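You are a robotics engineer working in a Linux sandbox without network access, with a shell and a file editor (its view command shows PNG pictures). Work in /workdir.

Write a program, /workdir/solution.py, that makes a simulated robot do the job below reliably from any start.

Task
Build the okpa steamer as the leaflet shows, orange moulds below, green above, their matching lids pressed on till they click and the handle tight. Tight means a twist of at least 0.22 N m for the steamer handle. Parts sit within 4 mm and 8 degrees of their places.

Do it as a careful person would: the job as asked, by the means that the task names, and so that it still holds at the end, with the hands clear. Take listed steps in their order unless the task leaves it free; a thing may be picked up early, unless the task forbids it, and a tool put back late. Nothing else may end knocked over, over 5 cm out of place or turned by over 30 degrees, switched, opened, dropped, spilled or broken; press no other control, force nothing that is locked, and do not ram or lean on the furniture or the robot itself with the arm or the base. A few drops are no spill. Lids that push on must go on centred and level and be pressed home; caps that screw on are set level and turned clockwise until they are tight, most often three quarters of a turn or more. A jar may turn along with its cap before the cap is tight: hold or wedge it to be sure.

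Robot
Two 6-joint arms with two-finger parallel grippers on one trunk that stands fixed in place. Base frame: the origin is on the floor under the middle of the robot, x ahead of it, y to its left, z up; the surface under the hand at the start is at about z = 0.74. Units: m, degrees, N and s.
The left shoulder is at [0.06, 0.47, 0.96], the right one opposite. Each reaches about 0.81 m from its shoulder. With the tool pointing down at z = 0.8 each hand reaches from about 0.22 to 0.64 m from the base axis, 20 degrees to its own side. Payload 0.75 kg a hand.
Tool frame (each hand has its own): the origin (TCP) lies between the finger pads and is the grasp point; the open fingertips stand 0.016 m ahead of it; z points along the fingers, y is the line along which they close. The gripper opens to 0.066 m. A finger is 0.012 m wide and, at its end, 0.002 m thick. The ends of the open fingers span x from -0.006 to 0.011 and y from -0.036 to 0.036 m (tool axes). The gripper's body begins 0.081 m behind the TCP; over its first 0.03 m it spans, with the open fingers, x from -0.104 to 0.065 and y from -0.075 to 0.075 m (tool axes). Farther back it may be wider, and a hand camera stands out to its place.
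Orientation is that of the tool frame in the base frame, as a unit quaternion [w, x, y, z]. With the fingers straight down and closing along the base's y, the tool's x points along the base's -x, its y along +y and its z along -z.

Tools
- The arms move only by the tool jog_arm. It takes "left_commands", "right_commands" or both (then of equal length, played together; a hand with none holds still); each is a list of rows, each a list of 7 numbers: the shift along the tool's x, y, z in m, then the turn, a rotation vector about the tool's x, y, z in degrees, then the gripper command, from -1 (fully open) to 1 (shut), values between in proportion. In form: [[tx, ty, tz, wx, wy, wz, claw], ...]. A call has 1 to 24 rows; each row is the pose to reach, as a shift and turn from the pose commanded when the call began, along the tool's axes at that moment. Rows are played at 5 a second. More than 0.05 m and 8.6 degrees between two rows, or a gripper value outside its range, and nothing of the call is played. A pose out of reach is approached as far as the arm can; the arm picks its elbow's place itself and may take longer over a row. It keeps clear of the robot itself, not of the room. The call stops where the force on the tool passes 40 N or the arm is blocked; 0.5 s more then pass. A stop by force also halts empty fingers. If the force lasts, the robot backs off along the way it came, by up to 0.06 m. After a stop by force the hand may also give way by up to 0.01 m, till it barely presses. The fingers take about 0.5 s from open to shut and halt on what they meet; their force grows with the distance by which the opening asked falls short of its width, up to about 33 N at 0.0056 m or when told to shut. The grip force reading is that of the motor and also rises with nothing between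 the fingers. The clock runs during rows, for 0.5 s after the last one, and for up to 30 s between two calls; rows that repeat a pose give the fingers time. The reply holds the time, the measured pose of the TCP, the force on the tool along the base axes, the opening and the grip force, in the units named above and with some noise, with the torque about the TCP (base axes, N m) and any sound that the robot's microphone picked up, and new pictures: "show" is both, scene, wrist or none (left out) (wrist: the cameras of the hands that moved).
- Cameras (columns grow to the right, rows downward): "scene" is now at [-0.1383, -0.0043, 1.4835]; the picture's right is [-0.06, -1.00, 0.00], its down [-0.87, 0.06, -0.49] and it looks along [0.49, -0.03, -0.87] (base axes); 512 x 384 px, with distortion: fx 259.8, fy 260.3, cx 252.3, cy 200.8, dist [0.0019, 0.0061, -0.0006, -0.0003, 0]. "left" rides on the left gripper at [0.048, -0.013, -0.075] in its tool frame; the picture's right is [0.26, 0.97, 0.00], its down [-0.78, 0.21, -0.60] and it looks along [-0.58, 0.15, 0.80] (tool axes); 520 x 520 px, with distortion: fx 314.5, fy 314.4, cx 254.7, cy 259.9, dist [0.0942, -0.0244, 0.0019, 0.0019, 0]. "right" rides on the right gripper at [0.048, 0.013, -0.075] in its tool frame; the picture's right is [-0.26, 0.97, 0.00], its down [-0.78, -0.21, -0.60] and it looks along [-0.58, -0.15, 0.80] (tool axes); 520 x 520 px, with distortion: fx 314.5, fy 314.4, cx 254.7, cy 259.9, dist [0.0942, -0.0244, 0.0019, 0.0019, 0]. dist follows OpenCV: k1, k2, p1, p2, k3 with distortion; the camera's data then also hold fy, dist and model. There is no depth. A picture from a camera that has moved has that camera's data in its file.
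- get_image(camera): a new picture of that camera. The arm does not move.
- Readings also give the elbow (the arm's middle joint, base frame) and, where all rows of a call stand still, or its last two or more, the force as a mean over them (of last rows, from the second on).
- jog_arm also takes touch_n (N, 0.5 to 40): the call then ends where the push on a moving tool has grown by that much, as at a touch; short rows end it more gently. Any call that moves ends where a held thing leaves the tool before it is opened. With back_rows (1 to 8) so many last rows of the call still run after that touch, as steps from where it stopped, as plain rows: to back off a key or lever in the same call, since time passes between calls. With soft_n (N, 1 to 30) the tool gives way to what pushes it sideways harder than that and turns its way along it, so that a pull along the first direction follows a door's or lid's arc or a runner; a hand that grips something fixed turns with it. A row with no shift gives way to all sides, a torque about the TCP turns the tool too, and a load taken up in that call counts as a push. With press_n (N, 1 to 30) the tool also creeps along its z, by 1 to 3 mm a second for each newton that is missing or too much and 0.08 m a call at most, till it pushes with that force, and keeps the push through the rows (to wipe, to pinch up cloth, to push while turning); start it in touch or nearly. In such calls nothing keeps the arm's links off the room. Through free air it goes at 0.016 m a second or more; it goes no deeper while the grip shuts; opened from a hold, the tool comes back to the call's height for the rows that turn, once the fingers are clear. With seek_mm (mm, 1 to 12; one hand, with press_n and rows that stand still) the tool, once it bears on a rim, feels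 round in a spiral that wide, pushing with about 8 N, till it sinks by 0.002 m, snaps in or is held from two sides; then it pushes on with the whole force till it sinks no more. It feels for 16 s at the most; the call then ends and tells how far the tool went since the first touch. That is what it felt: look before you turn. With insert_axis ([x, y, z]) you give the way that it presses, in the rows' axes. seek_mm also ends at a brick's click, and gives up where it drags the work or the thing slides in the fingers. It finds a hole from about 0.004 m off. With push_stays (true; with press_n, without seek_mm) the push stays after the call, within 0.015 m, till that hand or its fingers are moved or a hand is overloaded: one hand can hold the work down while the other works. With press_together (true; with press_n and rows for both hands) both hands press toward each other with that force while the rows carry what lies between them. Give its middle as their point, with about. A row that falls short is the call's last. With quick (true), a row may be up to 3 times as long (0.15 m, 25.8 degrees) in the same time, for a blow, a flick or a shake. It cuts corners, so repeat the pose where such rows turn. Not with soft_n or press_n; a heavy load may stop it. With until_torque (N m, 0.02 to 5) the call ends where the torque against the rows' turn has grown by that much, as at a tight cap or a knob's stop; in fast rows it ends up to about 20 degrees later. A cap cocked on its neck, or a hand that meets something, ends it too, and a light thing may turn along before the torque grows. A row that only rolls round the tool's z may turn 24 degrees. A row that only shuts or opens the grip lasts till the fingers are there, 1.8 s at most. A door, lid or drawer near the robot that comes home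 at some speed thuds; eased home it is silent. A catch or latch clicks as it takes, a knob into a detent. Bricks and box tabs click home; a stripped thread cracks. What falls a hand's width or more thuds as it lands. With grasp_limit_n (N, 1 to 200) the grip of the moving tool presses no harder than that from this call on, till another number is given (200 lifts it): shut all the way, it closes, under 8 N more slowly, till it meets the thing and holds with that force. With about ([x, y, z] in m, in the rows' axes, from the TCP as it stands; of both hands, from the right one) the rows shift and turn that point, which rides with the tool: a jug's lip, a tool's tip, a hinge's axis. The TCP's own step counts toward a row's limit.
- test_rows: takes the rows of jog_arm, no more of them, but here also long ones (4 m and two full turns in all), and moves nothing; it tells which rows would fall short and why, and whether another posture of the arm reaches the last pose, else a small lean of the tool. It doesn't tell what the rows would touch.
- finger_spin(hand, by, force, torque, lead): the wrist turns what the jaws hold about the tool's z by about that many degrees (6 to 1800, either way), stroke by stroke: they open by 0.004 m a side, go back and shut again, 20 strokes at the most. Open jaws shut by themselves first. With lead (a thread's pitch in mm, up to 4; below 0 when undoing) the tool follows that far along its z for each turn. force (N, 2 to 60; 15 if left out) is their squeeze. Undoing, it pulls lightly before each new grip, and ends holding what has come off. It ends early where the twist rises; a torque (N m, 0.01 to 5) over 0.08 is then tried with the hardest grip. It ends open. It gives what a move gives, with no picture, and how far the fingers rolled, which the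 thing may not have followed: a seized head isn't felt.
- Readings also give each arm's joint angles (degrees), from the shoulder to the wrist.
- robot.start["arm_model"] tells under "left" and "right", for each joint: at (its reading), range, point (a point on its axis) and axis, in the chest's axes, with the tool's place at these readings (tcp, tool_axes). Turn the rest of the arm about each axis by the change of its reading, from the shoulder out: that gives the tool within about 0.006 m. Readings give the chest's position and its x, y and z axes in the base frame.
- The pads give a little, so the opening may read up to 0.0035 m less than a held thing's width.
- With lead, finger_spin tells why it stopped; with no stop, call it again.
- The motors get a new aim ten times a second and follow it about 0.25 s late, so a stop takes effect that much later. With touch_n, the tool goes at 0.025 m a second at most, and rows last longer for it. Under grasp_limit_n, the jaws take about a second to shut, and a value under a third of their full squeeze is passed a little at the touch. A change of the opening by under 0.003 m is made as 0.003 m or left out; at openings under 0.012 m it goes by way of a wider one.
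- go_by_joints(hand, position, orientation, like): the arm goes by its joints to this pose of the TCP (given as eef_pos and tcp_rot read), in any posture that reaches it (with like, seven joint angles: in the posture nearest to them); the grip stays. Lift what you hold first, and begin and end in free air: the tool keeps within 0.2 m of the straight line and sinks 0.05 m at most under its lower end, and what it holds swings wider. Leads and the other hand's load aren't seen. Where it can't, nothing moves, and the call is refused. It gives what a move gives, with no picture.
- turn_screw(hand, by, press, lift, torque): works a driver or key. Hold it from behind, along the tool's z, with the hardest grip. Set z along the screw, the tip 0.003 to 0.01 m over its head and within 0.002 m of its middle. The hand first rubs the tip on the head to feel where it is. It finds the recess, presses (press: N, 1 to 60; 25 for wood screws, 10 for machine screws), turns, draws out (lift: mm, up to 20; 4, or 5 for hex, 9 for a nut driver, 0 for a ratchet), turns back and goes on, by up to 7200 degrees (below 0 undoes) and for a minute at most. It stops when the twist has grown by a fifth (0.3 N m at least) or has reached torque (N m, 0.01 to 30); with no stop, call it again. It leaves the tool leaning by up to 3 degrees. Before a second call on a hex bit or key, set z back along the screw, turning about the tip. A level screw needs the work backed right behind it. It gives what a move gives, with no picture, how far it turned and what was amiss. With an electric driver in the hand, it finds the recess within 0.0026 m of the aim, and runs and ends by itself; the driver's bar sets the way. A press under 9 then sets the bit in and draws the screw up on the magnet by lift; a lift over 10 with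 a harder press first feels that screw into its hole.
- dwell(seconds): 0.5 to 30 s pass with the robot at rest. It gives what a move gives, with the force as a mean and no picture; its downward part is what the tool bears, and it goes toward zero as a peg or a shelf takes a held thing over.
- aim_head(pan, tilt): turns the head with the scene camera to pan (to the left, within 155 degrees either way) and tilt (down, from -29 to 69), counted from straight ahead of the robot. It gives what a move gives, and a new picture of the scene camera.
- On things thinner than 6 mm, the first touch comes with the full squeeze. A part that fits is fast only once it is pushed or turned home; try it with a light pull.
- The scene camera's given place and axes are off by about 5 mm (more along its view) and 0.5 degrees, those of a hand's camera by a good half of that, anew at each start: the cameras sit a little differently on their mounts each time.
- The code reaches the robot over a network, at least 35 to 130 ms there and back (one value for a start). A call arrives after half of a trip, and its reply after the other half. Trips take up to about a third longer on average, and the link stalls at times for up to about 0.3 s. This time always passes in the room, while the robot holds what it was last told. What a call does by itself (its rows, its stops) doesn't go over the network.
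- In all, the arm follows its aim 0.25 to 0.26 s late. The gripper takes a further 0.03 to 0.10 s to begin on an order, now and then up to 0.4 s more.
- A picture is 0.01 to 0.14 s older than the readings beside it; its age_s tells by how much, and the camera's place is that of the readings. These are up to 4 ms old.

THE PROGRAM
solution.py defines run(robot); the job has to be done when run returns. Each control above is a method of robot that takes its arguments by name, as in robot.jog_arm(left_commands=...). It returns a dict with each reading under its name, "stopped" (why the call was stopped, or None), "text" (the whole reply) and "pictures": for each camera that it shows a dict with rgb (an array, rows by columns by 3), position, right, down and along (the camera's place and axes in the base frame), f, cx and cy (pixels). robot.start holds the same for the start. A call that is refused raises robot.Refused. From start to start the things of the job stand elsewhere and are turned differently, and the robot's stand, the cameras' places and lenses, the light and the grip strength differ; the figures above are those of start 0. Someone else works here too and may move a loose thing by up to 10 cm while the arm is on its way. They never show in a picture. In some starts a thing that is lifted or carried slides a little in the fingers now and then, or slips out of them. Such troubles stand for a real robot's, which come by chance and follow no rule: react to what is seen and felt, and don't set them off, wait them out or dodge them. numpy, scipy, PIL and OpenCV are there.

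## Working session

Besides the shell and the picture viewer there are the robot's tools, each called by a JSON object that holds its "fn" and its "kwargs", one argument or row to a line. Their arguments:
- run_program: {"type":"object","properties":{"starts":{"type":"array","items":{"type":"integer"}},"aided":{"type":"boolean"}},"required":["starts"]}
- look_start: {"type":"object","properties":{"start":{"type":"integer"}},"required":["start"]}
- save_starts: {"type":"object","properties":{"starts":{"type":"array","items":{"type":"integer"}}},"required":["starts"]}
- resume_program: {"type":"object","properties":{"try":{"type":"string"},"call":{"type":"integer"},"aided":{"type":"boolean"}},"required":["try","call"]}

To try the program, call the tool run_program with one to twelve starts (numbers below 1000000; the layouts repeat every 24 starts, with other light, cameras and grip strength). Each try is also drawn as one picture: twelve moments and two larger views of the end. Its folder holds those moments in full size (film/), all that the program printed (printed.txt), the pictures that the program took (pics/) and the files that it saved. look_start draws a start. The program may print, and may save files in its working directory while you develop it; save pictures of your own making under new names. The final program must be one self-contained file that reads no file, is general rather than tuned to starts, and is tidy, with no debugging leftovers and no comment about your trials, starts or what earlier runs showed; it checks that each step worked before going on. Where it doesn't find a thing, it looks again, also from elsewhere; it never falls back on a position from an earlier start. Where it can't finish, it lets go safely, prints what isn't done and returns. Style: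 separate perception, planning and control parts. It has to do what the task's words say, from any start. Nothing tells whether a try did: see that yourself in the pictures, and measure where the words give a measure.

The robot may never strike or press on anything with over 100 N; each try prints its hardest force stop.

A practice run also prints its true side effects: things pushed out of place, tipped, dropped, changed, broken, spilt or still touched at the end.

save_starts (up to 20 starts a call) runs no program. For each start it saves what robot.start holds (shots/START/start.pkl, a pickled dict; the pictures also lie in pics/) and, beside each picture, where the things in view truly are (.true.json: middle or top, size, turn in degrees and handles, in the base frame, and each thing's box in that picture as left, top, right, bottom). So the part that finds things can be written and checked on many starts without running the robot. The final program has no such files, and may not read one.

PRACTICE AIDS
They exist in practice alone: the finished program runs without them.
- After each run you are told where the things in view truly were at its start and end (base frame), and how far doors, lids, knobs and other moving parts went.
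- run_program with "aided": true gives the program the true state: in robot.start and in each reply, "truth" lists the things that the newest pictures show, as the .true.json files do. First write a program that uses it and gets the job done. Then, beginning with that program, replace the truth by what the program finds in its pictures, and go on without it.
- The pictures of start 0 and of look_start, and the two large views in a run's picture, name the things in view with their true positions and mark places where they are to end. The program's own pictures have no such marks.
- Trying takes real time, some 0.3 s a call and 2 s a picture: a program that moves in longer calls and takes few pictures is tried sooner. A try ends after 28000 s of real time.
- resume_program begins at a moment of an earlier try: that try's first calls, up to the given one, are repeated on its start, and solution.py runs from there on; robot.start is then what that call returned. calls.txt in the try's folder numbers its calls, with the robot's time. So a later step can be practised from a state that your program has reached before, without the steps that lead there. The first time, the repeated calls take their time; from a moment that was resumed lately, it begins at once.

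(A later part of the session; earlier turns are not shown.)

{"fn": "run_program", "kwargs": {
  "starts": [96,97,98,99,100,101,102,103,104,105,106,107],
  "aided": true
}}

```text
start 96: the program ran to its end; ended at 125 s after 32 calls; force stops 0; side effects: none; picture: runs/010_start96/film.png
truly, at the start (base frame, m): steamer foot middle [0.456, -0.049, 0.815], turned -93.0 degrees; steamer tier middle [0.504, 0.328, 0.761], turned -169.0 degrees; orange mould middle [0.285, 0.379, 0.773], turned -35.0 degrees; orange mould middle [0.318, 0.26, 0.773], turned -177.0 degrees; orange mould middle [0.285, 0.151, 0.773], turned 104.0 degrees; steamer tier middle [0.49, -0.473, 0.761], turned -4.0 degrees; green mould middle [0.336, -0.443, 0.773], turned -91.0 degrees; green mould middle [0.279, -0.354, 0.773], turned 153.0 degrees; green mould middle [0.474, -0.206, 0.773], turned -160.0 degrees; spacer tube middle [0.596, 0.038, 0.765], turned 161.0 degrees; orange lid middle [0.59, 0.137, 0.761], turned -173.0 degrees; orange lid middle [0.484, 0.146, 0.761], turned -92.0 degrees; orange lid middle [0.398, 0.104, 0.758], turned -21.0 degrees; green lid middle [0.293, -0.122, 0.752], turned -126.0 degrees; green lid middle [0.288, 0.02, 0.752], turned 66.0 degrees; green lid middle [0.661, -0.206, 0.752], turned -21.0 degrees
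truly, at the end (base frame, m): steamer foot middle [0.456, -0.049, 0.815], turned -93.0 degrees; steamer tier middle [0.504, 0.328, 0.761], turned -169.0 degrees; orange mould middle [0.285, 0.379, 0.773], turned -35.0 degrees; orange mould middle [0.318, 0.26, 0.773], turned -177.0 degrees; orange mould middle [0.285, 0.151, 0.773], turned 104.0 degrees; steamer tier middle [0.49, -0.473, 0.761], turned -4.0 degrees; green mould middle [0.336, -0.443, 0.773], turned -91.0 degrees; green mould middle [0.279, -0.354, 0.773], turned 153.0 degrees; green mould middle [0.474, -0.206, 0.773], turned -160.0 degrees; spacer tube middle [0.596, 0.038, 0.765], turned 161.0 degrees; orange lid middle [0.59, 0.137, 0.761], turned -173.0 degrees; orange lid middle [0.484, 0.146, 0.761], turned -92.0 degrees; orange lid middle [0.398, 0.104, 0.758], turned -21.0 degrees; green lid middle [0.293, -0.122, 0.752], turned -126.0 degrees; green lid middle [0.288, 0.02, 0.752], turned 66.0 degrees; green lid middle [0.661, -0.206, 0.752], turned -21.0 degrees
#15 left [ 0.18 -0.27  0.21 -0.03  0.13  0.03] [-0.15 -0.06  0.02 -0.38 -0.13  0.08]
#32 right [-0.39 -0.2  -0.06  0.19  0.29 -0.58] [ 0.13 -0.11 -0.09 -0.49 -0.25  0.18]
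calls 33 real 182 cpu 9

start 97: the program ran to its end; ended at 129 s after 32 calls; force stops 0; side effects: none; picture: runs/010_start97/film.png
truly, at the start (base frame, m): steamer foot middle [0.515, 0.101, 0.815], turned -79.0 degrees; steamer tier middle [0.548, 0.529, 0.761], turned -77.0 degrees; orange mould middle [0.362, 0.62, 0.764], turned 144.0 degrees; orange mould middle [0.355, 0.465, 0.773], turned 139.0 degrees; orange mould middle [0.424, 0.275, 0.773], turned 129.0 degrees; steamer tier middle [0.613, -0.289, 0.761], turned 132.0 degrees; green mould middle [0.408, -0.38, 0.764], turned -27.0 degrees; green mould middle [0.308, -0.2, 0.77], turned -148.0 degrees; green mould middle [0.333, -0.085, 0.773], turned -67.0 degrees; spacer tube middle [0.686, 0.18, 0.765], turned 62.0 degrees; orange lid middle [0.615, 0.374, 0.761], turned -12.0 degrees; orange lid middle [0.648, 0.27, 0.759], turned -162.0 degrees; orange lid middle [0.319, 0.243, 0.758], turned 113.0 degrees; green lid middle [0.462, -0.064, 0.761], turned -168.0 degrees; green lid middle [0.362, 0.155, 0.752], turned -94.0 degrees; green lid middle [0.338, 0.024, 0.752], turned 1.0 degrees
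truly, at the end (base frame, m): steamer foot middle [0.597, 0.104, 0.815], turned -78.0 degrees; steamer tier middle [0.548, 0.529, 0.761], turned -77.0 degrees; orange mould middle [0.362, 0.62, 0.764], turned 144.0 degrees; orange mould middle [0.355, 0.465, 0.773], turned 139.0 degrees; orange mould middle [0.424, 0.275, 0.773], turned 129.0 degrees; steamer tier middle [0.613, -0.289, 0.761], turned 132.0 degrees; green mould middle [0.408, -0.38, 0.764], turned -27.0 degrees; green mould middle [0.308, -0.2, 0.77], turned -148.0 degrees; green mould middle [0.333, -0.085, 0.773], turned -67.0 degrees; spacer tube middle [0.686, 0.18, 0.765], turned 62.0 degrees; orange lid middle [0.615, 0.374, 0.761], turned -12.0 degrees; orange lid middle [0.648, 0.27, 0.759], turned -162.0 degrees; orange lid middle [0.319, 0.243, 0.758], turned 113.0 degrees; green lid middle [0.462, -0.064, 0.761], turned -168.0 degrees; green lid middle [0.362, 0.155, 0.752], turned -94.0 degrees; green lid middle [0.338, 0.024, 0.752], turned 1.0 degrees
#11 left [('foot', False)]
#12 left [('foot', False)]
#15 left [-0.21 -0.11  0.07  0.19  0.24 -0.28] [-0.08 -0.18  0.29 -0.34 -0.22 -0.18]
#32 right [-0.3   0.03 -0.29  0.26  0.48 -0.5 ] [-0.25 -0.12 -0.15 -0.45 -0.3   0.27]
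calls 33 real 194 cpu 8

start 98: the program ran to its end; ended at 142 s after 37 calls; force stops 0; side effects: none; picture: runs/010_start98/film.png
truly, at the start (base frame, m): steamer foot middle [0.515, 0.01, 0.815], turned -90.0 degrees; steamer tier middle [0.557, 0.316, 0.761], turned -87.0 degrees; orange mould middle [0.458, 0.547, 0.764], turned -69.0 degrees; orange mould middle [0.348, 0.04, 0.764], turned -3.0 degrees; orange mould middle [0.338, 0.254, 0.773], turned -46.0 degrees; steamer tier middle [0.607, -0.371, 0.761], turned -25.0 degrees; green mould middle [0.357, -0.385, 0.773], turned -90.0 degrees; green mould middle [0.422, -0.48, 0.764], turned 43.0 degrees; green mould middle [0.344, -0.169, 0.773], turned -99.0 degrees; spacer tube middle [0.357, 0.09, 0.751], turned -171.0 degrees; orange lid middle [0.629, 0.171, 0.761], turned -87.0 degrees; orange lid middle [0.543, 0.167, 0.761], turned -87.0 degrees; orange lid middle [0.366, -0.033, 0.752], turned 72.0 degrees; green lid middle [0.671, -0.074, 0.752], turned -87.0 degrees; green lid middle [0.562, -0.138, 0.759], turned 119.0 degrees; green lid middle [0.453, -0.132, 0.758], turned 174.0 degrees
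truly, at the end (base frame, m): steamer foot middle [0.515, 0.01, 0.815], turned -90.0 degrees; steamer tier middle [0.557, 0.316, 0.761], turned -87.0 degrees; orange mould middle [0.458, 0.547, 0.764], turned -69.0 degrees; orange mould middle [0.348, 0.04, 0.764], turned -3.0 degrees; orange mould middle [0.338, 0.254, 0.773], turned -46.0 degrees; steamer tier middle [0.607, -0.371, 0.761], turned -25.0 degrees; green mould middle [0.357, -0.385, 0.773], turned -90.0 degrees; green mould middle [0.422, -0.48, 0.764], turned 43.0 degrees; green mould middle [0.344, -0.169, 0.773], turned -99.0 degrees; spacer tube middle [0.357, 0.09, 0.751], turned -171.0 degrees; orange lid middle [0.629, 0.171, 0.761], turned -87.0 degrees; orange lid middle [0.543, 0.167, 0.761], turned -87.0 degrees; orange lid middle [0.366, -0.033, 0.752], turned 72.0 degrees; green lid middle [0.671, -0.074, 0.752], turned -87.0 degrees; green lid middle [0.562, -0.138, 0.759], turned 119.0 degrees; green lid middle [0.453, -0.132, 0.758], turned 174.0 degrees
#17 left [ 0.04 -0.24  0.25  0.1   0.02 -0.11] [ 0.11 -0.    0.18 -0.44 -0.03 -0.16]
#37 right [ 0.26 -0.29  0.17 -0.22 -0.    0.29] [-0.21 -0.05 -0.21 -0.6  -0.46  0.3 ]
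calls 38 real 209 cpu 8

start 99: the program ran to its end; ended at 124 s after 33 calls; force stops 0; side effects: none; picture: runs/010_start99/film.png
truly, at the start (base frame, m): steamer foot middle [0.509, 0.075, 0.815], turned -5.0 degrees; steamer tier middle [0.507, 0.488, 0.761], turned 73.0 degrees; orange mould middle [0.29, 0.55, 0.764], turned -83.0 degrees; orange mould middle [0.307, 0.367, 0.773], turned -90.0 degrees; orange mould middle [0.582, 0.225, 0.773], turned -156.0 degrees; steamer tier middle [0.528, -0.271, 0.761], turned -88.0 degrees; green mould middle [0.331, -0.459, 0.764], turned -174.0 degrees; green mould middle [0.335, -0.249, 0.773], turned -88.0 degrees; green mould middle [0.333, -0.161, 0.773], turned -88.0 degrees; spacer tube middle [0.502, 0.3, 0.774], turned 134.0 degrees; orange lid middle [0.308, 0.015, 0.752], turned -70.0 degrees; orange lid middle [0.311, 0.285, 0.761], turned -158.0 degrees; orange lid middle [0.32, 0.11, 0.752], turned 136.0 degrees; green lid middle [0.615, -0.111, 0.761], turned 52.0 degrees; green lid middle [0.297, -0.081, 0.757], turned -76.0 degrees; green lid middle [0.459, -0.123, 0.761], turned 105.0 degrees
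truly, at the end (base frame, m): steamer foot middle [0.509, 0.075, 0.815], turned -5.0 degrees; steamer tier middle [0.507, 0.488, 0.761], turned 73.0 degrees; orange mould middle [0.29, 0.55, 0.764], turned -83.0 degrees; orange mould middle [0.307, 0.367, 0.773], turned -90.0 degrees; orange mould middle [0.582, 0.225, 0.773], turned -156.0 degrees; steamer tier middle [0.528, -0.271, 0.761], turned -88.0 degrees; green mould middle [0.331, -0.459, 0.764], turned -174.0 degrees; green mould middle [0.335, -0.249, 0.773], turned -88.0 degrees; green mould middle [0.333, -0.161, 0.773], turned -88.0 degrees; spacer tube middle [0.502, 0.3, 0.774], turned 134.0 degrees; orange lid middle [0.308, 0.015, 0.752], turned -70.0 degrees; orange lid middle [0.311, 0.285, 0.761], turned -158.0 degrees; orange lid middle [0.32, 0.11, 0.752], turned 136.0 degrees; green lid middle [0.615, -0.111, 0.761], turned 52.0 degrees; green lid middle [0.297, -0.081, 0.757], turned -76.0 degrees; green lid middle [0.459, -0.123, 0.761], turned 105.0 degrees
#14 left [ 0.33 -0.24  0.34 -0.04 -0.11  0.28] [ 0.1   0.05  0.21 -0.34  0.05  0.34]
#33 right [ 0.17 -0.23 -0.04  0.12  0.27  0.16] [-0.12 -0.12 -0.06 -0.28 -0.39  0.25]
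calls 34 real 187 cpu 9

start 100: the program ran to its end; ended at 127 s after 35 calls; force stops 0; side effects: none; picture: runs/010_start100/film.png
truly, at the start (base frame, m): steamer foot middle [0.557, 0.063, 0.815], turned -102.0 degrees; steamer tier middle [0.552, 0.392, 0.761], turned 0.0 degrees; orange mould middle [0.343, 0.202, 0.768], turned 0.0 degrees; orange mould middle [0.395, 0.585, 0.764], turned -61.0 degrees; orange mould middle [0.363, 0.47, 0.773], turned -152.0 degrees; steamer tier middle [0.6, -0.311, 0.761], turned -24.0 degrees; green mould middle [0.373, -0.392, 0.77], turned -96.0 degrees; green mould middle [0.321, -0.25, 0.773], turned 147.0 degrees; green mould middle [0.299, -0.144, 0.77], turned 59.0 degrees; spacer tube middle [0.37, 0.346, 0.774], turned 82.0 degrees; orange lid middle [0.647, 0.221, 0.757], turned 176.0 degrees; orange lid middle [0.538, 0.234, 0.761], turned -59.0 degrees; orange lid middle [0.426, 0.231, 0.761], turned 67.0 degrees; green lid middle [0.377, 0.073, 0.752], turned 144.0 degrees; green lid middle [0.527, -0.088, 0.758], turned 98.0 degrees; green lid middle [0.429, -0.302, 0.761], turned 0.0 degrees
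truly, at the end (base frame, m): steamer foot middle [0.557, 0.063, 0.815], turned -102.0 degrees; steamer tier middle [0.552, 0.392, 0.761], turned 0.0 degrees; orange mould middle [0.343, 0.202, 0.768], turned 0.0 degrees; orange mould middle [0.395, 0.585, 0.764], turned -61.0 degrees; orange mould middle [0.363, 0.47, 0.773], turned -152.0 degrees; steamer tier middle [0.6, -0.311, 0.761], turned -24.0 degrees; green mould middle [0.373, -0.392, 0.77], turned -96.0 degrees; green mould middle [0.321, -0.25, 0.773], turned 147.0 degrees; green mould middle [0.299, -0.144, 0.77], turned 59.0 degrees; spacer tube middle [0.37, 0.346, 0.774], turned 82.0 degrees; orange lid middle [0.647, 0.221, 0.757], turned 176.0 degrees; orange lid middle [0.538, 0.234, 0.761], turned -59.0 degrees; orange lid middle [0.426, 0.231, 0.761], turned 67.0 degrees; green lid middle [0.377, 0.073, 0.752], turned 144.0 degrees; green lid middle [0.527, -0.088, 0.758], turned 98.0 degrees; green lid middle [0.429, -0.302, 0.761], turned 0.0 degrees
#16 left [ 0.1  -0.33  0.35 -0.01 -0.16  0.22] [ 0.01 -0.12 -0.2  -0.36 -0.44  0.03]
Traceback (most recent call last):
  File "solution.py", line 1083, in run
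    try: _main(_L)
         ~~~~~^^^^
  File "solution.py", line 1055, in experiment
    a.travel(home(s));say(s,a.servo.learnt[:,0]/DEG,a.servo.learnt[:,1])
    ~~~~~~~~^^^^^^^^^
  File "solution.py", line 1001, in travel
    if not self.follow(route(self.mounting, self.room(without), self.q, q), look, rest=1):
           ~~~~~~~~~~~^^^^^^^^^^^^^^^^^^^^^^^^^^^^^^^^^^^^^^^^^^^^^^^^^^^^^^^^^^^^^^^^^^^
  File "solution.py", line 995, in follow
    played = self.send(aims + aims[-1:] * rest, look, **options)
  File "solution.py", line 967, in send
    self.note(self.robot.jog_arm(**{self.side + "_commands": rows}, **options,
              ~~~~~~~~~~~~~~~~~~^^^^^^^^^^^^^^^^^^^^^^^^^^^^^^^^^^^^^^^^^^^^^^
  File "solution.py", line 1070, in call
    try: r=f(**kw)
           ~^^^^^^
Refused: row 1 steps farther than a row can; nothing moved

calls 36 real 187 cpu 7

start 101: the program ran to its end; ended at 131 s after 32 calls; force stops 0; side effects: none; picture: runs/010_start101/film.png
truly, at the start (base frame, m): steamer foot middle [0.494, 0.027, 0.815], turned 96.0 degrees; steamer tier middle [0.546, 0.443, 0.761], turned 180.0 degrees; orange mould middle [0.327, 0.458, 0.77], turned -45.0 degrees; orange mould middle [0.323, 0.07, 0.764], turned -2.0 degrees; orange mould middle [0.347, 0.306, 0.773], turned -57.0 degrees; steamer tier middle [0.67, -0.352, 0.761], turned -54.0 degrees; green mould middle [0.371, -0.441, 0.773], turned -16.0 degrees; green mould middle [0.393, -0.313, 0.773], turned -83.0 degrees; green mould middle [0.329, -0.204, 0.77], turned -167.0 degrees; spacer tube middle [0.412, 0.48, 0.765], turned -171.0 degrees; orange lid middle [0.617, 0.176, 0.761], turned 9.0 degrees; orange lid middle [0.529, 0.197, 0.761], turned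 -90.0 degrees; orange lid middle [0.443, 0.197, 0.761], turned -90.0 degrees; green lid middle [0.568, -0.176, 0.761], turned -80.0 degrees; green lid middle [0.316, -0.077, 0.752], turned 99.0 degrees; green lid middle [0.465, -0.184, 0.761], turned -83.0 degrees
truly, at the end (base frame, m): steamer foot middle [0.494, 0.027, 0.815], turned 96.0 degrees; steamer tier middle [0.546, 0.443, 0.761], turned 180.0 degrees; orange mould middle [0.327, 0.458, 0.77], turned -45.0 degrees; orange mould middle [0.323, 0.07, 0.764], turned -2.0 degrees; orange mould middle [0.347, 0.306, 0.773], turned -57.0 degrees; steamer tier middle [0.67, -0.352, 0.761], turned -54.0 degrees; green mould middle [0.371, -0.441, 0.773], turned -16.0 degrees; green mould middle [0.393, -0.313, 0.773], turned -83.0 degrees; green mould middle [0.329, -0.204, 0.77], turned -167.0 degrees; spacer tube middle [0.412, 0.48, 0.765], turned -171.0 degrees; orange lid middle [0.617, 0.176, 0.761], turned 9.0 degrees; orange lid middle [0.529, 0.197, 0.761], turned -90.0 degrees; orange lid middle [0.443, 0.197, 0.761], turned -90.0 degrees; green lid middle [0.568, -0.176, 0.761], turned -80.0 degrees; green lid middle [0.316, -0.077, 0.752], turned 99.0 degrees; green lid middle [0.465, -0.184, 0.761], turned -83.0 degrees
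#15 left [ 0.08 -0.19  0.14 -0.05  0.01  0.24] [-0.02  0.12  0.23 -0.25  0.04  0.08]
#32 right [-0.11 -0.14  0.2   0.15 -0.01  0.02] [-0.2  -0.19  0.04 -0.6  -0.52  0.1 ]
calls 33 real 189 cpu 9

start 102: the program ran to its end; ended at 122 s after 31 calls; force stops 0; side effects: none; picture: runs/010_start102/film.png
truly, at the start (base frame, m): steamer foot middle [0.469, -0.016, 0.815], turned -80.0 degrees; steamer tier middle [0.491, 0.363, 0.761], turned -77.0 degrees; orange mould middle [0.314, 0.418, 0.768], turned -7.0 degrees; orange mould middle [0.287, 0.295, 0.773], turned -67.0 degrees; orange mould middle [0.283, 0.208, 0.773], turned -23.0 degrees; steamer tier middle [0.455, -0.433, 0.761], turned -89.0 degrees; green mould middle [0.29, -0.502, 0.764], turned -140.0 degrees; green mould middle [0.422, -0.224, 0.773], turned -31.0 degrees; green mould middle [0.297, -0.111, 0.764], turned 164.0 degrees; spacer tube middle [0.289, 0.073, 0.765], turned -148.0 degrees; orange lid middle [0.597, 0.153, 0.761], turned 6.0 degrees; orange lid middle [0.45, 0.141, 0.761], turned -24.0 degrees; orange lid middle [0.305, -0.019, 0.752], turned -144.0 degrees; green lid middle [0.562, -0.215, 0.761], turned 94.0 degrees; green lid middle [0.338, -0.234, 0.761], turned -170.0 degrees; green lid middle [0.662, -0.132, 0.752], turned 138.0 degrees
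truly, at the end (base frame, m): steamer foot middle [0.469, -0.016, 0.815], turned -80.0 degrees; steamer tier middle [0.491, 0.363, 0.761], turned -77.0 degrees; orange mould middle [0.314, 0.418, 0.768], turned -7.0 degrees; orange mould middle [0.287, 0.295, 0.773], turned -67.0 degrees; orange mould middle [0.283, 0.208, 0.773], turned -23.0 degrees; steamer tier middle [0.455, -0.433, 0.761], turned -89.0 degrees; green mould middle [0.29, -0.502, 0.764], turned -140.0 degrees; green mould middle [0.422, -0.224, 0.773], turned -31.0 degrees; green mould middle [0.297, -0.111, 0.764], turned 164.0 degrees; spacer tube middle [0.289, 0.073, 0.765], turned -148.0 degrees; orange lid middle [0.597, 0.153, 0.761], turned 6.0 degrees; orange lid middle [0.45, 0.141, 0.761], turned -24.0 degrees; orange lid middle [0.305, -0.019, 0.752], turned -144.0 degrees; green lid middle [0.562, -0.215, 0.761], turned 94.0 degrees; green lid middle [0.338, -0.234, 0.761], turned -170.0 degrees; green lid middle [0.662, -0.132, 0.752], turned 138.0 degrees
#15 left [ 0.1  -0.35  0.16 -0.02  0.16  0.29] [-0.25 -0.08 -0.06 -0.28 -0.11  0.15]
#31 right [-0.25 -0.38  0.3   0.1  -0.03 -0.23] [-0.12  0.   -0.02 -0.47 -0.11 -0.  ]
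calls 32 real 186 cpu 9

start 103: the program ran to its end; ended at 134 s after 35 calls; force stops 0; side effects: none; picture: runs/010_start103/film.png
truly, at the start (base frame, m): steamer foot middle [0.507, 0.006, 0.815], turned -90.0 degrees; steamer tier middle [0.549, 0.345, 0.761], turned -90.0 degrees; orange mould middle [0.326, 0.119, 0.764], turned -160.0 degrees; orange mould middle [0.394, 0.247, 0.773], turned -175.0 degrees; orange mould middle [0.453, 0.15, 0.769], turned -160.0 degrees; steamer tier middle [0.599, -0.36, 0.761], turned 110.0 degrees; green mould middle [0.311, -0.444, 0.768], turned 161.0 degrees; green mould middle [0.419, -0.509, 0.764], turned 145.0 degrees; green mould middle [0.344, -0.042, 0.764], turned 78.0 degrees; spacer tube middle [0.466, 0.502, 0.765], turned -87.0 degrees; orange lid middle [0.64, 0.175, 0.761], turned -105.0 degrees; orange lid middle [0.669, -0.073, 0.752], turned -61.0 degrees; orange lid middle [0.349, 0.037, 0.752], turned 95.0 degrees; green lid middle [0.666, -0.174, 0.757], turned -131.0 degrees; green lid middle [0.528, -0.14, 0.76], turned 160.0 degrees; green lid middle [0.348, -0.294, 0.761], turned -39.0 degrees
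truly, at the end (base frame, m): steamer foot middle [0.507, 0.006, 0.815], turned -90.0 degrees; steamer tier middle [0.549, 0.345, 0.761], turned -90.0 degrees; orange mould middle [0.326, 0.119, 0.764], turned -160.0 degrees; orange mould middle [0.394, 0.247, 0.773], turned -175.0 degrees; orange mould middle [0.453, 0.15, 0.769], turned -160.0 degrees; steamer tier middle [0.599, -0.36, 0.761], turned 110.0 degrees; green mould middle [0.311, -0.444, 0.768], turned 161.0 degrees; green mould middle [0.419, -0.509, 0.764], turned 145.0 degrees; green mould middle [0.344, -0.042, 0.764], turned 78.0 degrees; spacer tube middle [0.466, 0.502, 0.765], turned -87.0 degrees; orange lid middle [0.64, 0.175, 0.761], turned -105.0 degrees; orange lid middle [0.669, -0.073, 0.752], turned -61.0 degrees; orange lid middle [0.349, 0.037, 0.752], turned 95.0 degrees; green lid middle [0.666, -0.174, 0.757], turned -131.0 degrees; green lid middle [0.528, -0.14, 0.76], turned 160.0 degrees; green lid middle [0.348, -0.294, 0.761], turned -39.0 degrees
#13 left [('foot', False)]
#16 left [ 0.13 -0.37  0.09  0.04  0.29  0.02] [-0.21 -0.08 -0.13 -0.49 -0.23 -0.17]
#35 right [ 0.06 -0.44  0.17 -0.02  0.03 -0.11] [ 0.14 -0.12 -0.14 -0.6  -0.42  0.19]
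calls 36 real 197 cpu 9

start 104: the program ran to its end; ended at 125 s after 32 calls; force stops 0; side effects: none; picture: runs/010_start104/film.png
truly, at the start (base frame, m): steamer foot middle [0.525, 0.136, 0.815], turned -88.0 degrees; steamer tier middle [0.393, 0.574, 0.759], turned 11.0 degrees; orange mould middle [0.316, 0.315, 0.77], turned -125.0 degrees; orange mould middle [0.364, 0.417, 0.773], turned -88.0 degrees; orange mould middle [0.431, 0.292, 0.773], turned -41.0 degrees; steamer tier middle [0.58, -0.284, 0.761], turned 133.0 degrees; green mould middle [0.378, -0.383, 0.764], turned 172.0 degrees; green mould middle [0.449, -0.085, 0.773], turned -97.0 degrees; green mould middle [0.362, -0.136, 0.773], turned 97.0 degrees; spacer tube middle [0.551, 0.416, 0.774], turned 167.0 degrees; orange lid middle [0.657, 0.285, 0.761], turned 3.0 degrees; orange lid middle [0.571, 0.318, 0.761], turned -28.0 degrees; orange lid middle [0.379, 0.086, 0.752], turned 73.0 degrees; green lid middle [0.65, -0.024, 0.756], turned -18.0 degrees; green lid middle [0.39, -0.27, 0.761], turned 177.0 degrees; green lid middle [0.353, -0.03, 0.757], turned 107.0 degrees
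truly, at the end (base frame, m): steamer foot middle [0.525, 0.136, 0.815], turned -88.0 degrees; steamer tier middle [0.393, 0.574, 0.759], turned 11.0 degrees; orange mould middle [0.316, 0.315, 0.77], turned -125.0 degrees; orange mould middle [0.364, 0.417, 0.773], turned -88.0 degrees; orange mould middle [0.431, 0.292, 0.773], turned -41.0 degrees; steamer tier middle [0.58, -0.284, 0.761], turned 133.0 degrees; green mould middle [0.378, -0.383, 0.764], turned 172.0 degrees; green mould middle [0.449, -0.085, 0.773], turned -97.0 degrees; green mould middle [0.362, -0.136, 0.773], turned 97.0 degrees; spacer tube middle [0.551, 0.416, 0.774], turned 167.0 degrees; orange lid middle [0.657, 0.285, 0.761], turned 3.0 degrees; orange lid middle [0.571, 0.318, 0.761], turned -28.0 degrees; orange lid middle [0.379, 0.086, 0.752], turned 73.0 degrees; green lid middle [0.65, -0.024, 0.756], turned -18.0 degrees; green lid middle [0.39, -0.27, 0.761], turned 177.0 degrees; green lid middle [0.353, -0.03, 0.757], turned 107.0 degrees
#14 left [ 0.12 -0.51  0.24 -0.02 -0.03 -0.09] [ 0.01 -0.05  0.32 -0.2   0.05  0.28]
#32 right [ 0.39 -0.48  0.24 -0.22  0.19  0.33] [-0.02 -0.21 -0.06 -0.49 -0.15 -0.15]
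calls 33 real 190 cpu 8

start 105: the program ran to its end; ended at 136 s after 35 calls; force stops 0; side effects: none; picture: runs/010_start105/film.png
truly, at the start (base frame, m): steamer foot middle [0.515, 0.01, 0.815], turned -90.0 degrees; steamer tier middle [0.56, 0.424, 0.761], turned -152.0 degrees; orange mould middle [0.367, 0.46, 0.77], turned 11.0 degrees; orange mould middle [0.338, 0.331, 0.773], turned 158.0 degrees; orange mould middle [0.361, 0.185, 0.773], turned 70.0 degrees; steamer tier middle [0.6, -0.342, 0.761], turned -101.0 degrees; green mould middle [0.378, -0.413, 0.773], turned -176.0 degrees; green mould middle [0.348, 0.029, 0.764], turned -31.0 degrees; green mould middle [0.402, -0.277, 0.773], turned 58.0 degrees; spacer tube middle [0.295, 0.206, 0.765], turned 136.0 degrees; orange lid middle [0.681, 0.102, 0.752], turned 95.0 degrees; orange lid middle [0.529, 0.199, 0.761], turned -90.0 degrees; orange lid middle [0.45, 0.159, 0.759], turned 24.0 degrees; green lid middle [0.656, -0.161, 0.759], turned -39.0 degrees; green lid middle [0.547, -0.165, 0.761], turned -133.0 degrees; green lid middle [0.443, -0.177, 0.761], turned -90.0 degrees
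truly, at the end (base frame, m): steamer foot middle [0.515, 0.01, 0.815], turned -90.0 degrees; steamer tier middle [0.56, 0.424, 0.761], turned -152.0 degrees; orange mould middle [0.367, 0.46, 0.77], turned 11.0 degrees; orange mould middle [0.338, 0.331, 0.773], turned 158.0 degrees; orange mould middle [0.361, 0.185, 0.773], turned 70.0 degrees; steamer tier middle [0.6, -0.342, 0.761], turned -101.0 degrees; green mould middle [0.378, -0.413, 0.773], turned -176.0 degrees; green mould middle [0.348, 0.029, 0.764], turned -31.0 degrees; green mould middle [0.402, -0.277, 0.773], turned 58.0 degrees; spacer tube middle [0.295, 0.206, 0.765], turned 136.0 degrees; orange lid middle [0.681, 0.102, 0.752], turned 95.0 degrees; orange lid middle [0.529, 0.199, 0.761], turned -90.0 degrees; orange lid middle [0.45, 0.159, 0.759], turned 24.0 degrees; green lid middle [0.656, -0.161, 0.759], turned -39.0 degrees; green lid middle [0.547, -0.165, 0.761], turned -133.0 degrees; green lid middle [0.443, -0.177, 0.761], turned -90.0 degrees
#16 left [-0.01 -0.24  0.09  0.04  0.29 -0.13] [-0.18 -0.07  0.08 -0.33 -0.24 -0.  ]
#35 right [-0.06 -0.39  0.14  0.04 -0.06 -0.29] [-0.26 -0.09 -0.33 -0.46 -0.53  0.11]
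calls 36 real 198 cpu 9

start 106: the program ran to its end; ended at 135 s after 33 calls; force stops 0; side effects: none; picture: runs/010_start106/film.png
truly, at the start (base frame, m): steamer foot middle [0.512, 0.042, 0.815], turned -92.0 degrees; steamer tier middle [0.501, 0.483, 0.761], turned -125.0 degrees; orange mould middle [0.324, 0.51, 0.768], turned 168.0 degrees; orange mould middle [0.297, 0.36, 0.773], turned -91.0 degrees; orange mould middle [0.298, 0.246, 0.773], turned -21.0 degrees; steamer tier middle [0.536, -0.275, 0.761], turned 178.0 degrees; green mould middle [0.337, -0.39, 0.77], turned -58.0 degrees; green mould middle [0.277, -0.046, 0.764], turned -169.0 degrees; green mould middle [0.372, -0.032, 0.764], turned 176.0 degrees; spacer tube middle [0.294, 0.052, 0.765], turned 61.0 degrees; orange lid middle [0.576, 0.211, 0.761], turned -48.0 degrees; orange lid middle [0.333, 0.13, 0.752], turned 48.0 degrees; orange lid middle [0.445, 0.211, 0.761], turned 105.0 degrees; green lid middle [0.565, -0.133, 0.761], turned -91.0 degrees; green lid middle [0.47, -0.114, 0.761], turned 138.0 degrees; green lid middle [0.335, -0.243, 0.761], turned 130.0 degrees
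truly, at the end (base frame, m): steamer foot middle [0.512, 0.042, 0.815], turned -92.0 degrees; steamer tier middle [0.501, 0.483, 0.761], turned -125.0 degrees; orange mould middle [0.324, 0.51, 0.768], turned 168.0 degrees; orange mould middle [0.297, 0.36, 0.773], turned -91.0 degrees; orange mould middle [0.298, 0.246, 0.773], turned -21.0 degrees; steamer tier middle [0.536, -0.275, 0.761], turned 178.0 degrees; green mould middle [0.337, -0.39, 0.77], turned -58.0 degrees; green mould middle [0.277, -0.046, 0.764], turned -169.0 degrees; green mould middle [0.372, -0.032, 0.764], turned 176.0 degrees; spacer tube middle [0.294, 0.052, 0.765], turned 61.0 degrees; orange lid middle [0.576, 0.211, 0.761], turned -48.0 degrees; orange lid middle [0.333, 0.13, 0.752], turned 48.0 degrees; orange lid middle [0.445, 0.211, 0.761], turned 105.0 degrees; green lid middle [0.565, -0.133, 0.761], turned -91.0 degrees; green lid middle [0.47, -0.114, 0.761], turned 138.0 degrees; green lid middle [0.335, -0.243, 0.761], turned 130.0 degrees
#15 left [ 0.25 -0.41  0.14 -0.24  0.01  0.15] [ 0.05 -0.07 -0.21 -0.17 -0.08  0.04]
#33 right [ 0.1  -0.05 -0.17  0.11  0.2  -0.19] [ 0.17 -0.13 -0.26 -0.28 -0.08  0.55]
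calls 34 real 194 cpu 10

start 107: the program ran to its end; ended at 132 s after 34 calls; force stops 0; side effects: none; picture: runs/010_start107/film.png
truly, at the start (base frame, m): steamer foot middle [0.564, 0.022, 0.815], turned -69.0 degrees; steamer tier middle [0.582, 0.41, 0.761], turned -177.0 degrees; orange mould middle [0.303, 0.418, 0.769], turned 68.0 degrees; orange mould middle [0.4, 0.37, 0.773], turned -106.0 degrees; orange mould middle [0.331, 0.27, 0.773], turned 146.0 degrees; steamer tier middle [0.617, -0.34, 0.761], turned 160.0 degrees; green mould middle [0.437, -0.396, 0.773], turned 92.0 degrees; green mould middle [0.374, -0.275, 0.773], turned -14.0 degrees; green mould middle [0.392, -0.191, 0.773], turned -96.0 degrees; spacer tube middle [0.678, 0.193, 0.765], turned -137.0 degrees; orange lid middle [0.606, 0.252, 0.761], turned 71.0 degrees; orange lid middle [0.374, 0.158, 0.759], turned 165.0 degrees; orange lid middle [0.353, 0.058, 0.752], turned -26.0 degrees; green lid middle [0.317, -0.034, 0.752], turned -178.0 degrees; green lid middle [0.697, -0.162, 0.759], turned -47.0 degrees; green lid middle [0.481, -0.168, 0.761], turned -96.0 degrees
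truly, at the end (base frame, m): steamer foot middle [0.564, 0.022, 0.815], turned -69.0 degrees; steamer tier middle [0.582, 0.41, 0.761], turned -177.0 degrees; orange mould middle [0.303, 0.418, 0.769], turned 68.0 degrees; orange mould middle [0.4, 0.37, 0.773], turned -106.0 degrees; orange mould middle [0.331, 0.27, 0.773], turned 146.0 degrees; steamer tier middle [0.617, -0.34, 0.761], turned 160.0 degrees; green mould middle [0.437, -0.396, 0.773], turned 92.0 degrees; green mould middle [0.374, -0.275, 0.773], turned -14.0 degrees; green mould middle [0.392, -0.191, 0.773], turned -96.0 degrees; spacer tube middle [0.678, 0.193, 0.765], turned -137.0 degrees; orange lid middle [0.606, 0.252, 0.761], turned 71.0 degrees; orange lid middle [0.374, 0.158, 0.759], turned 165.0 degrees; orange lid middle [0.353, 0.058, 0.752], turned -26.0 degrees; green lid middle [0.317, -0.034, 0.752], turned -178.0 degrees; green lid middle [0.697, -0.162, 0.759], turned -47.0 degrees; green lid middle [0.481, -0.168, 0.761], turned -96.0 degrees
#16 left [ 0.12 -0.18  0.03 -0.18  0.18  0.26] [ 0.08  0.01 -0.11 -0.29 -0.4   0.18]
#34 right [ 0.04 -0.23  0.02  0.2   0.12 -0.39] [-0.19 -0.17 -0.24 -0.33 -0.35 -0.14]
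calls 35 real 204 cpu 8
```

```bash
cd /workdir; ls; wc -l src/*.py exp/*.py *.py
```

```text
build.py
dev.py
devwrap.py
exp
lib.py
old
pics
runs
shots
solution.py
src
start0
t1.py
t2.py
tmp
   304 src/10_geometry.py
   201 src/20_vision.py
   231 src/30_world.py
   133 src/40_planning.py
   160 src/60_control.py
    26 exp/e1.py
     7 build.py
    24 dev.py
    31 devwrap.py
    57 lib.py
  1086 solution.py
     8 t1.py
    28 t2.py
  2296 total
```

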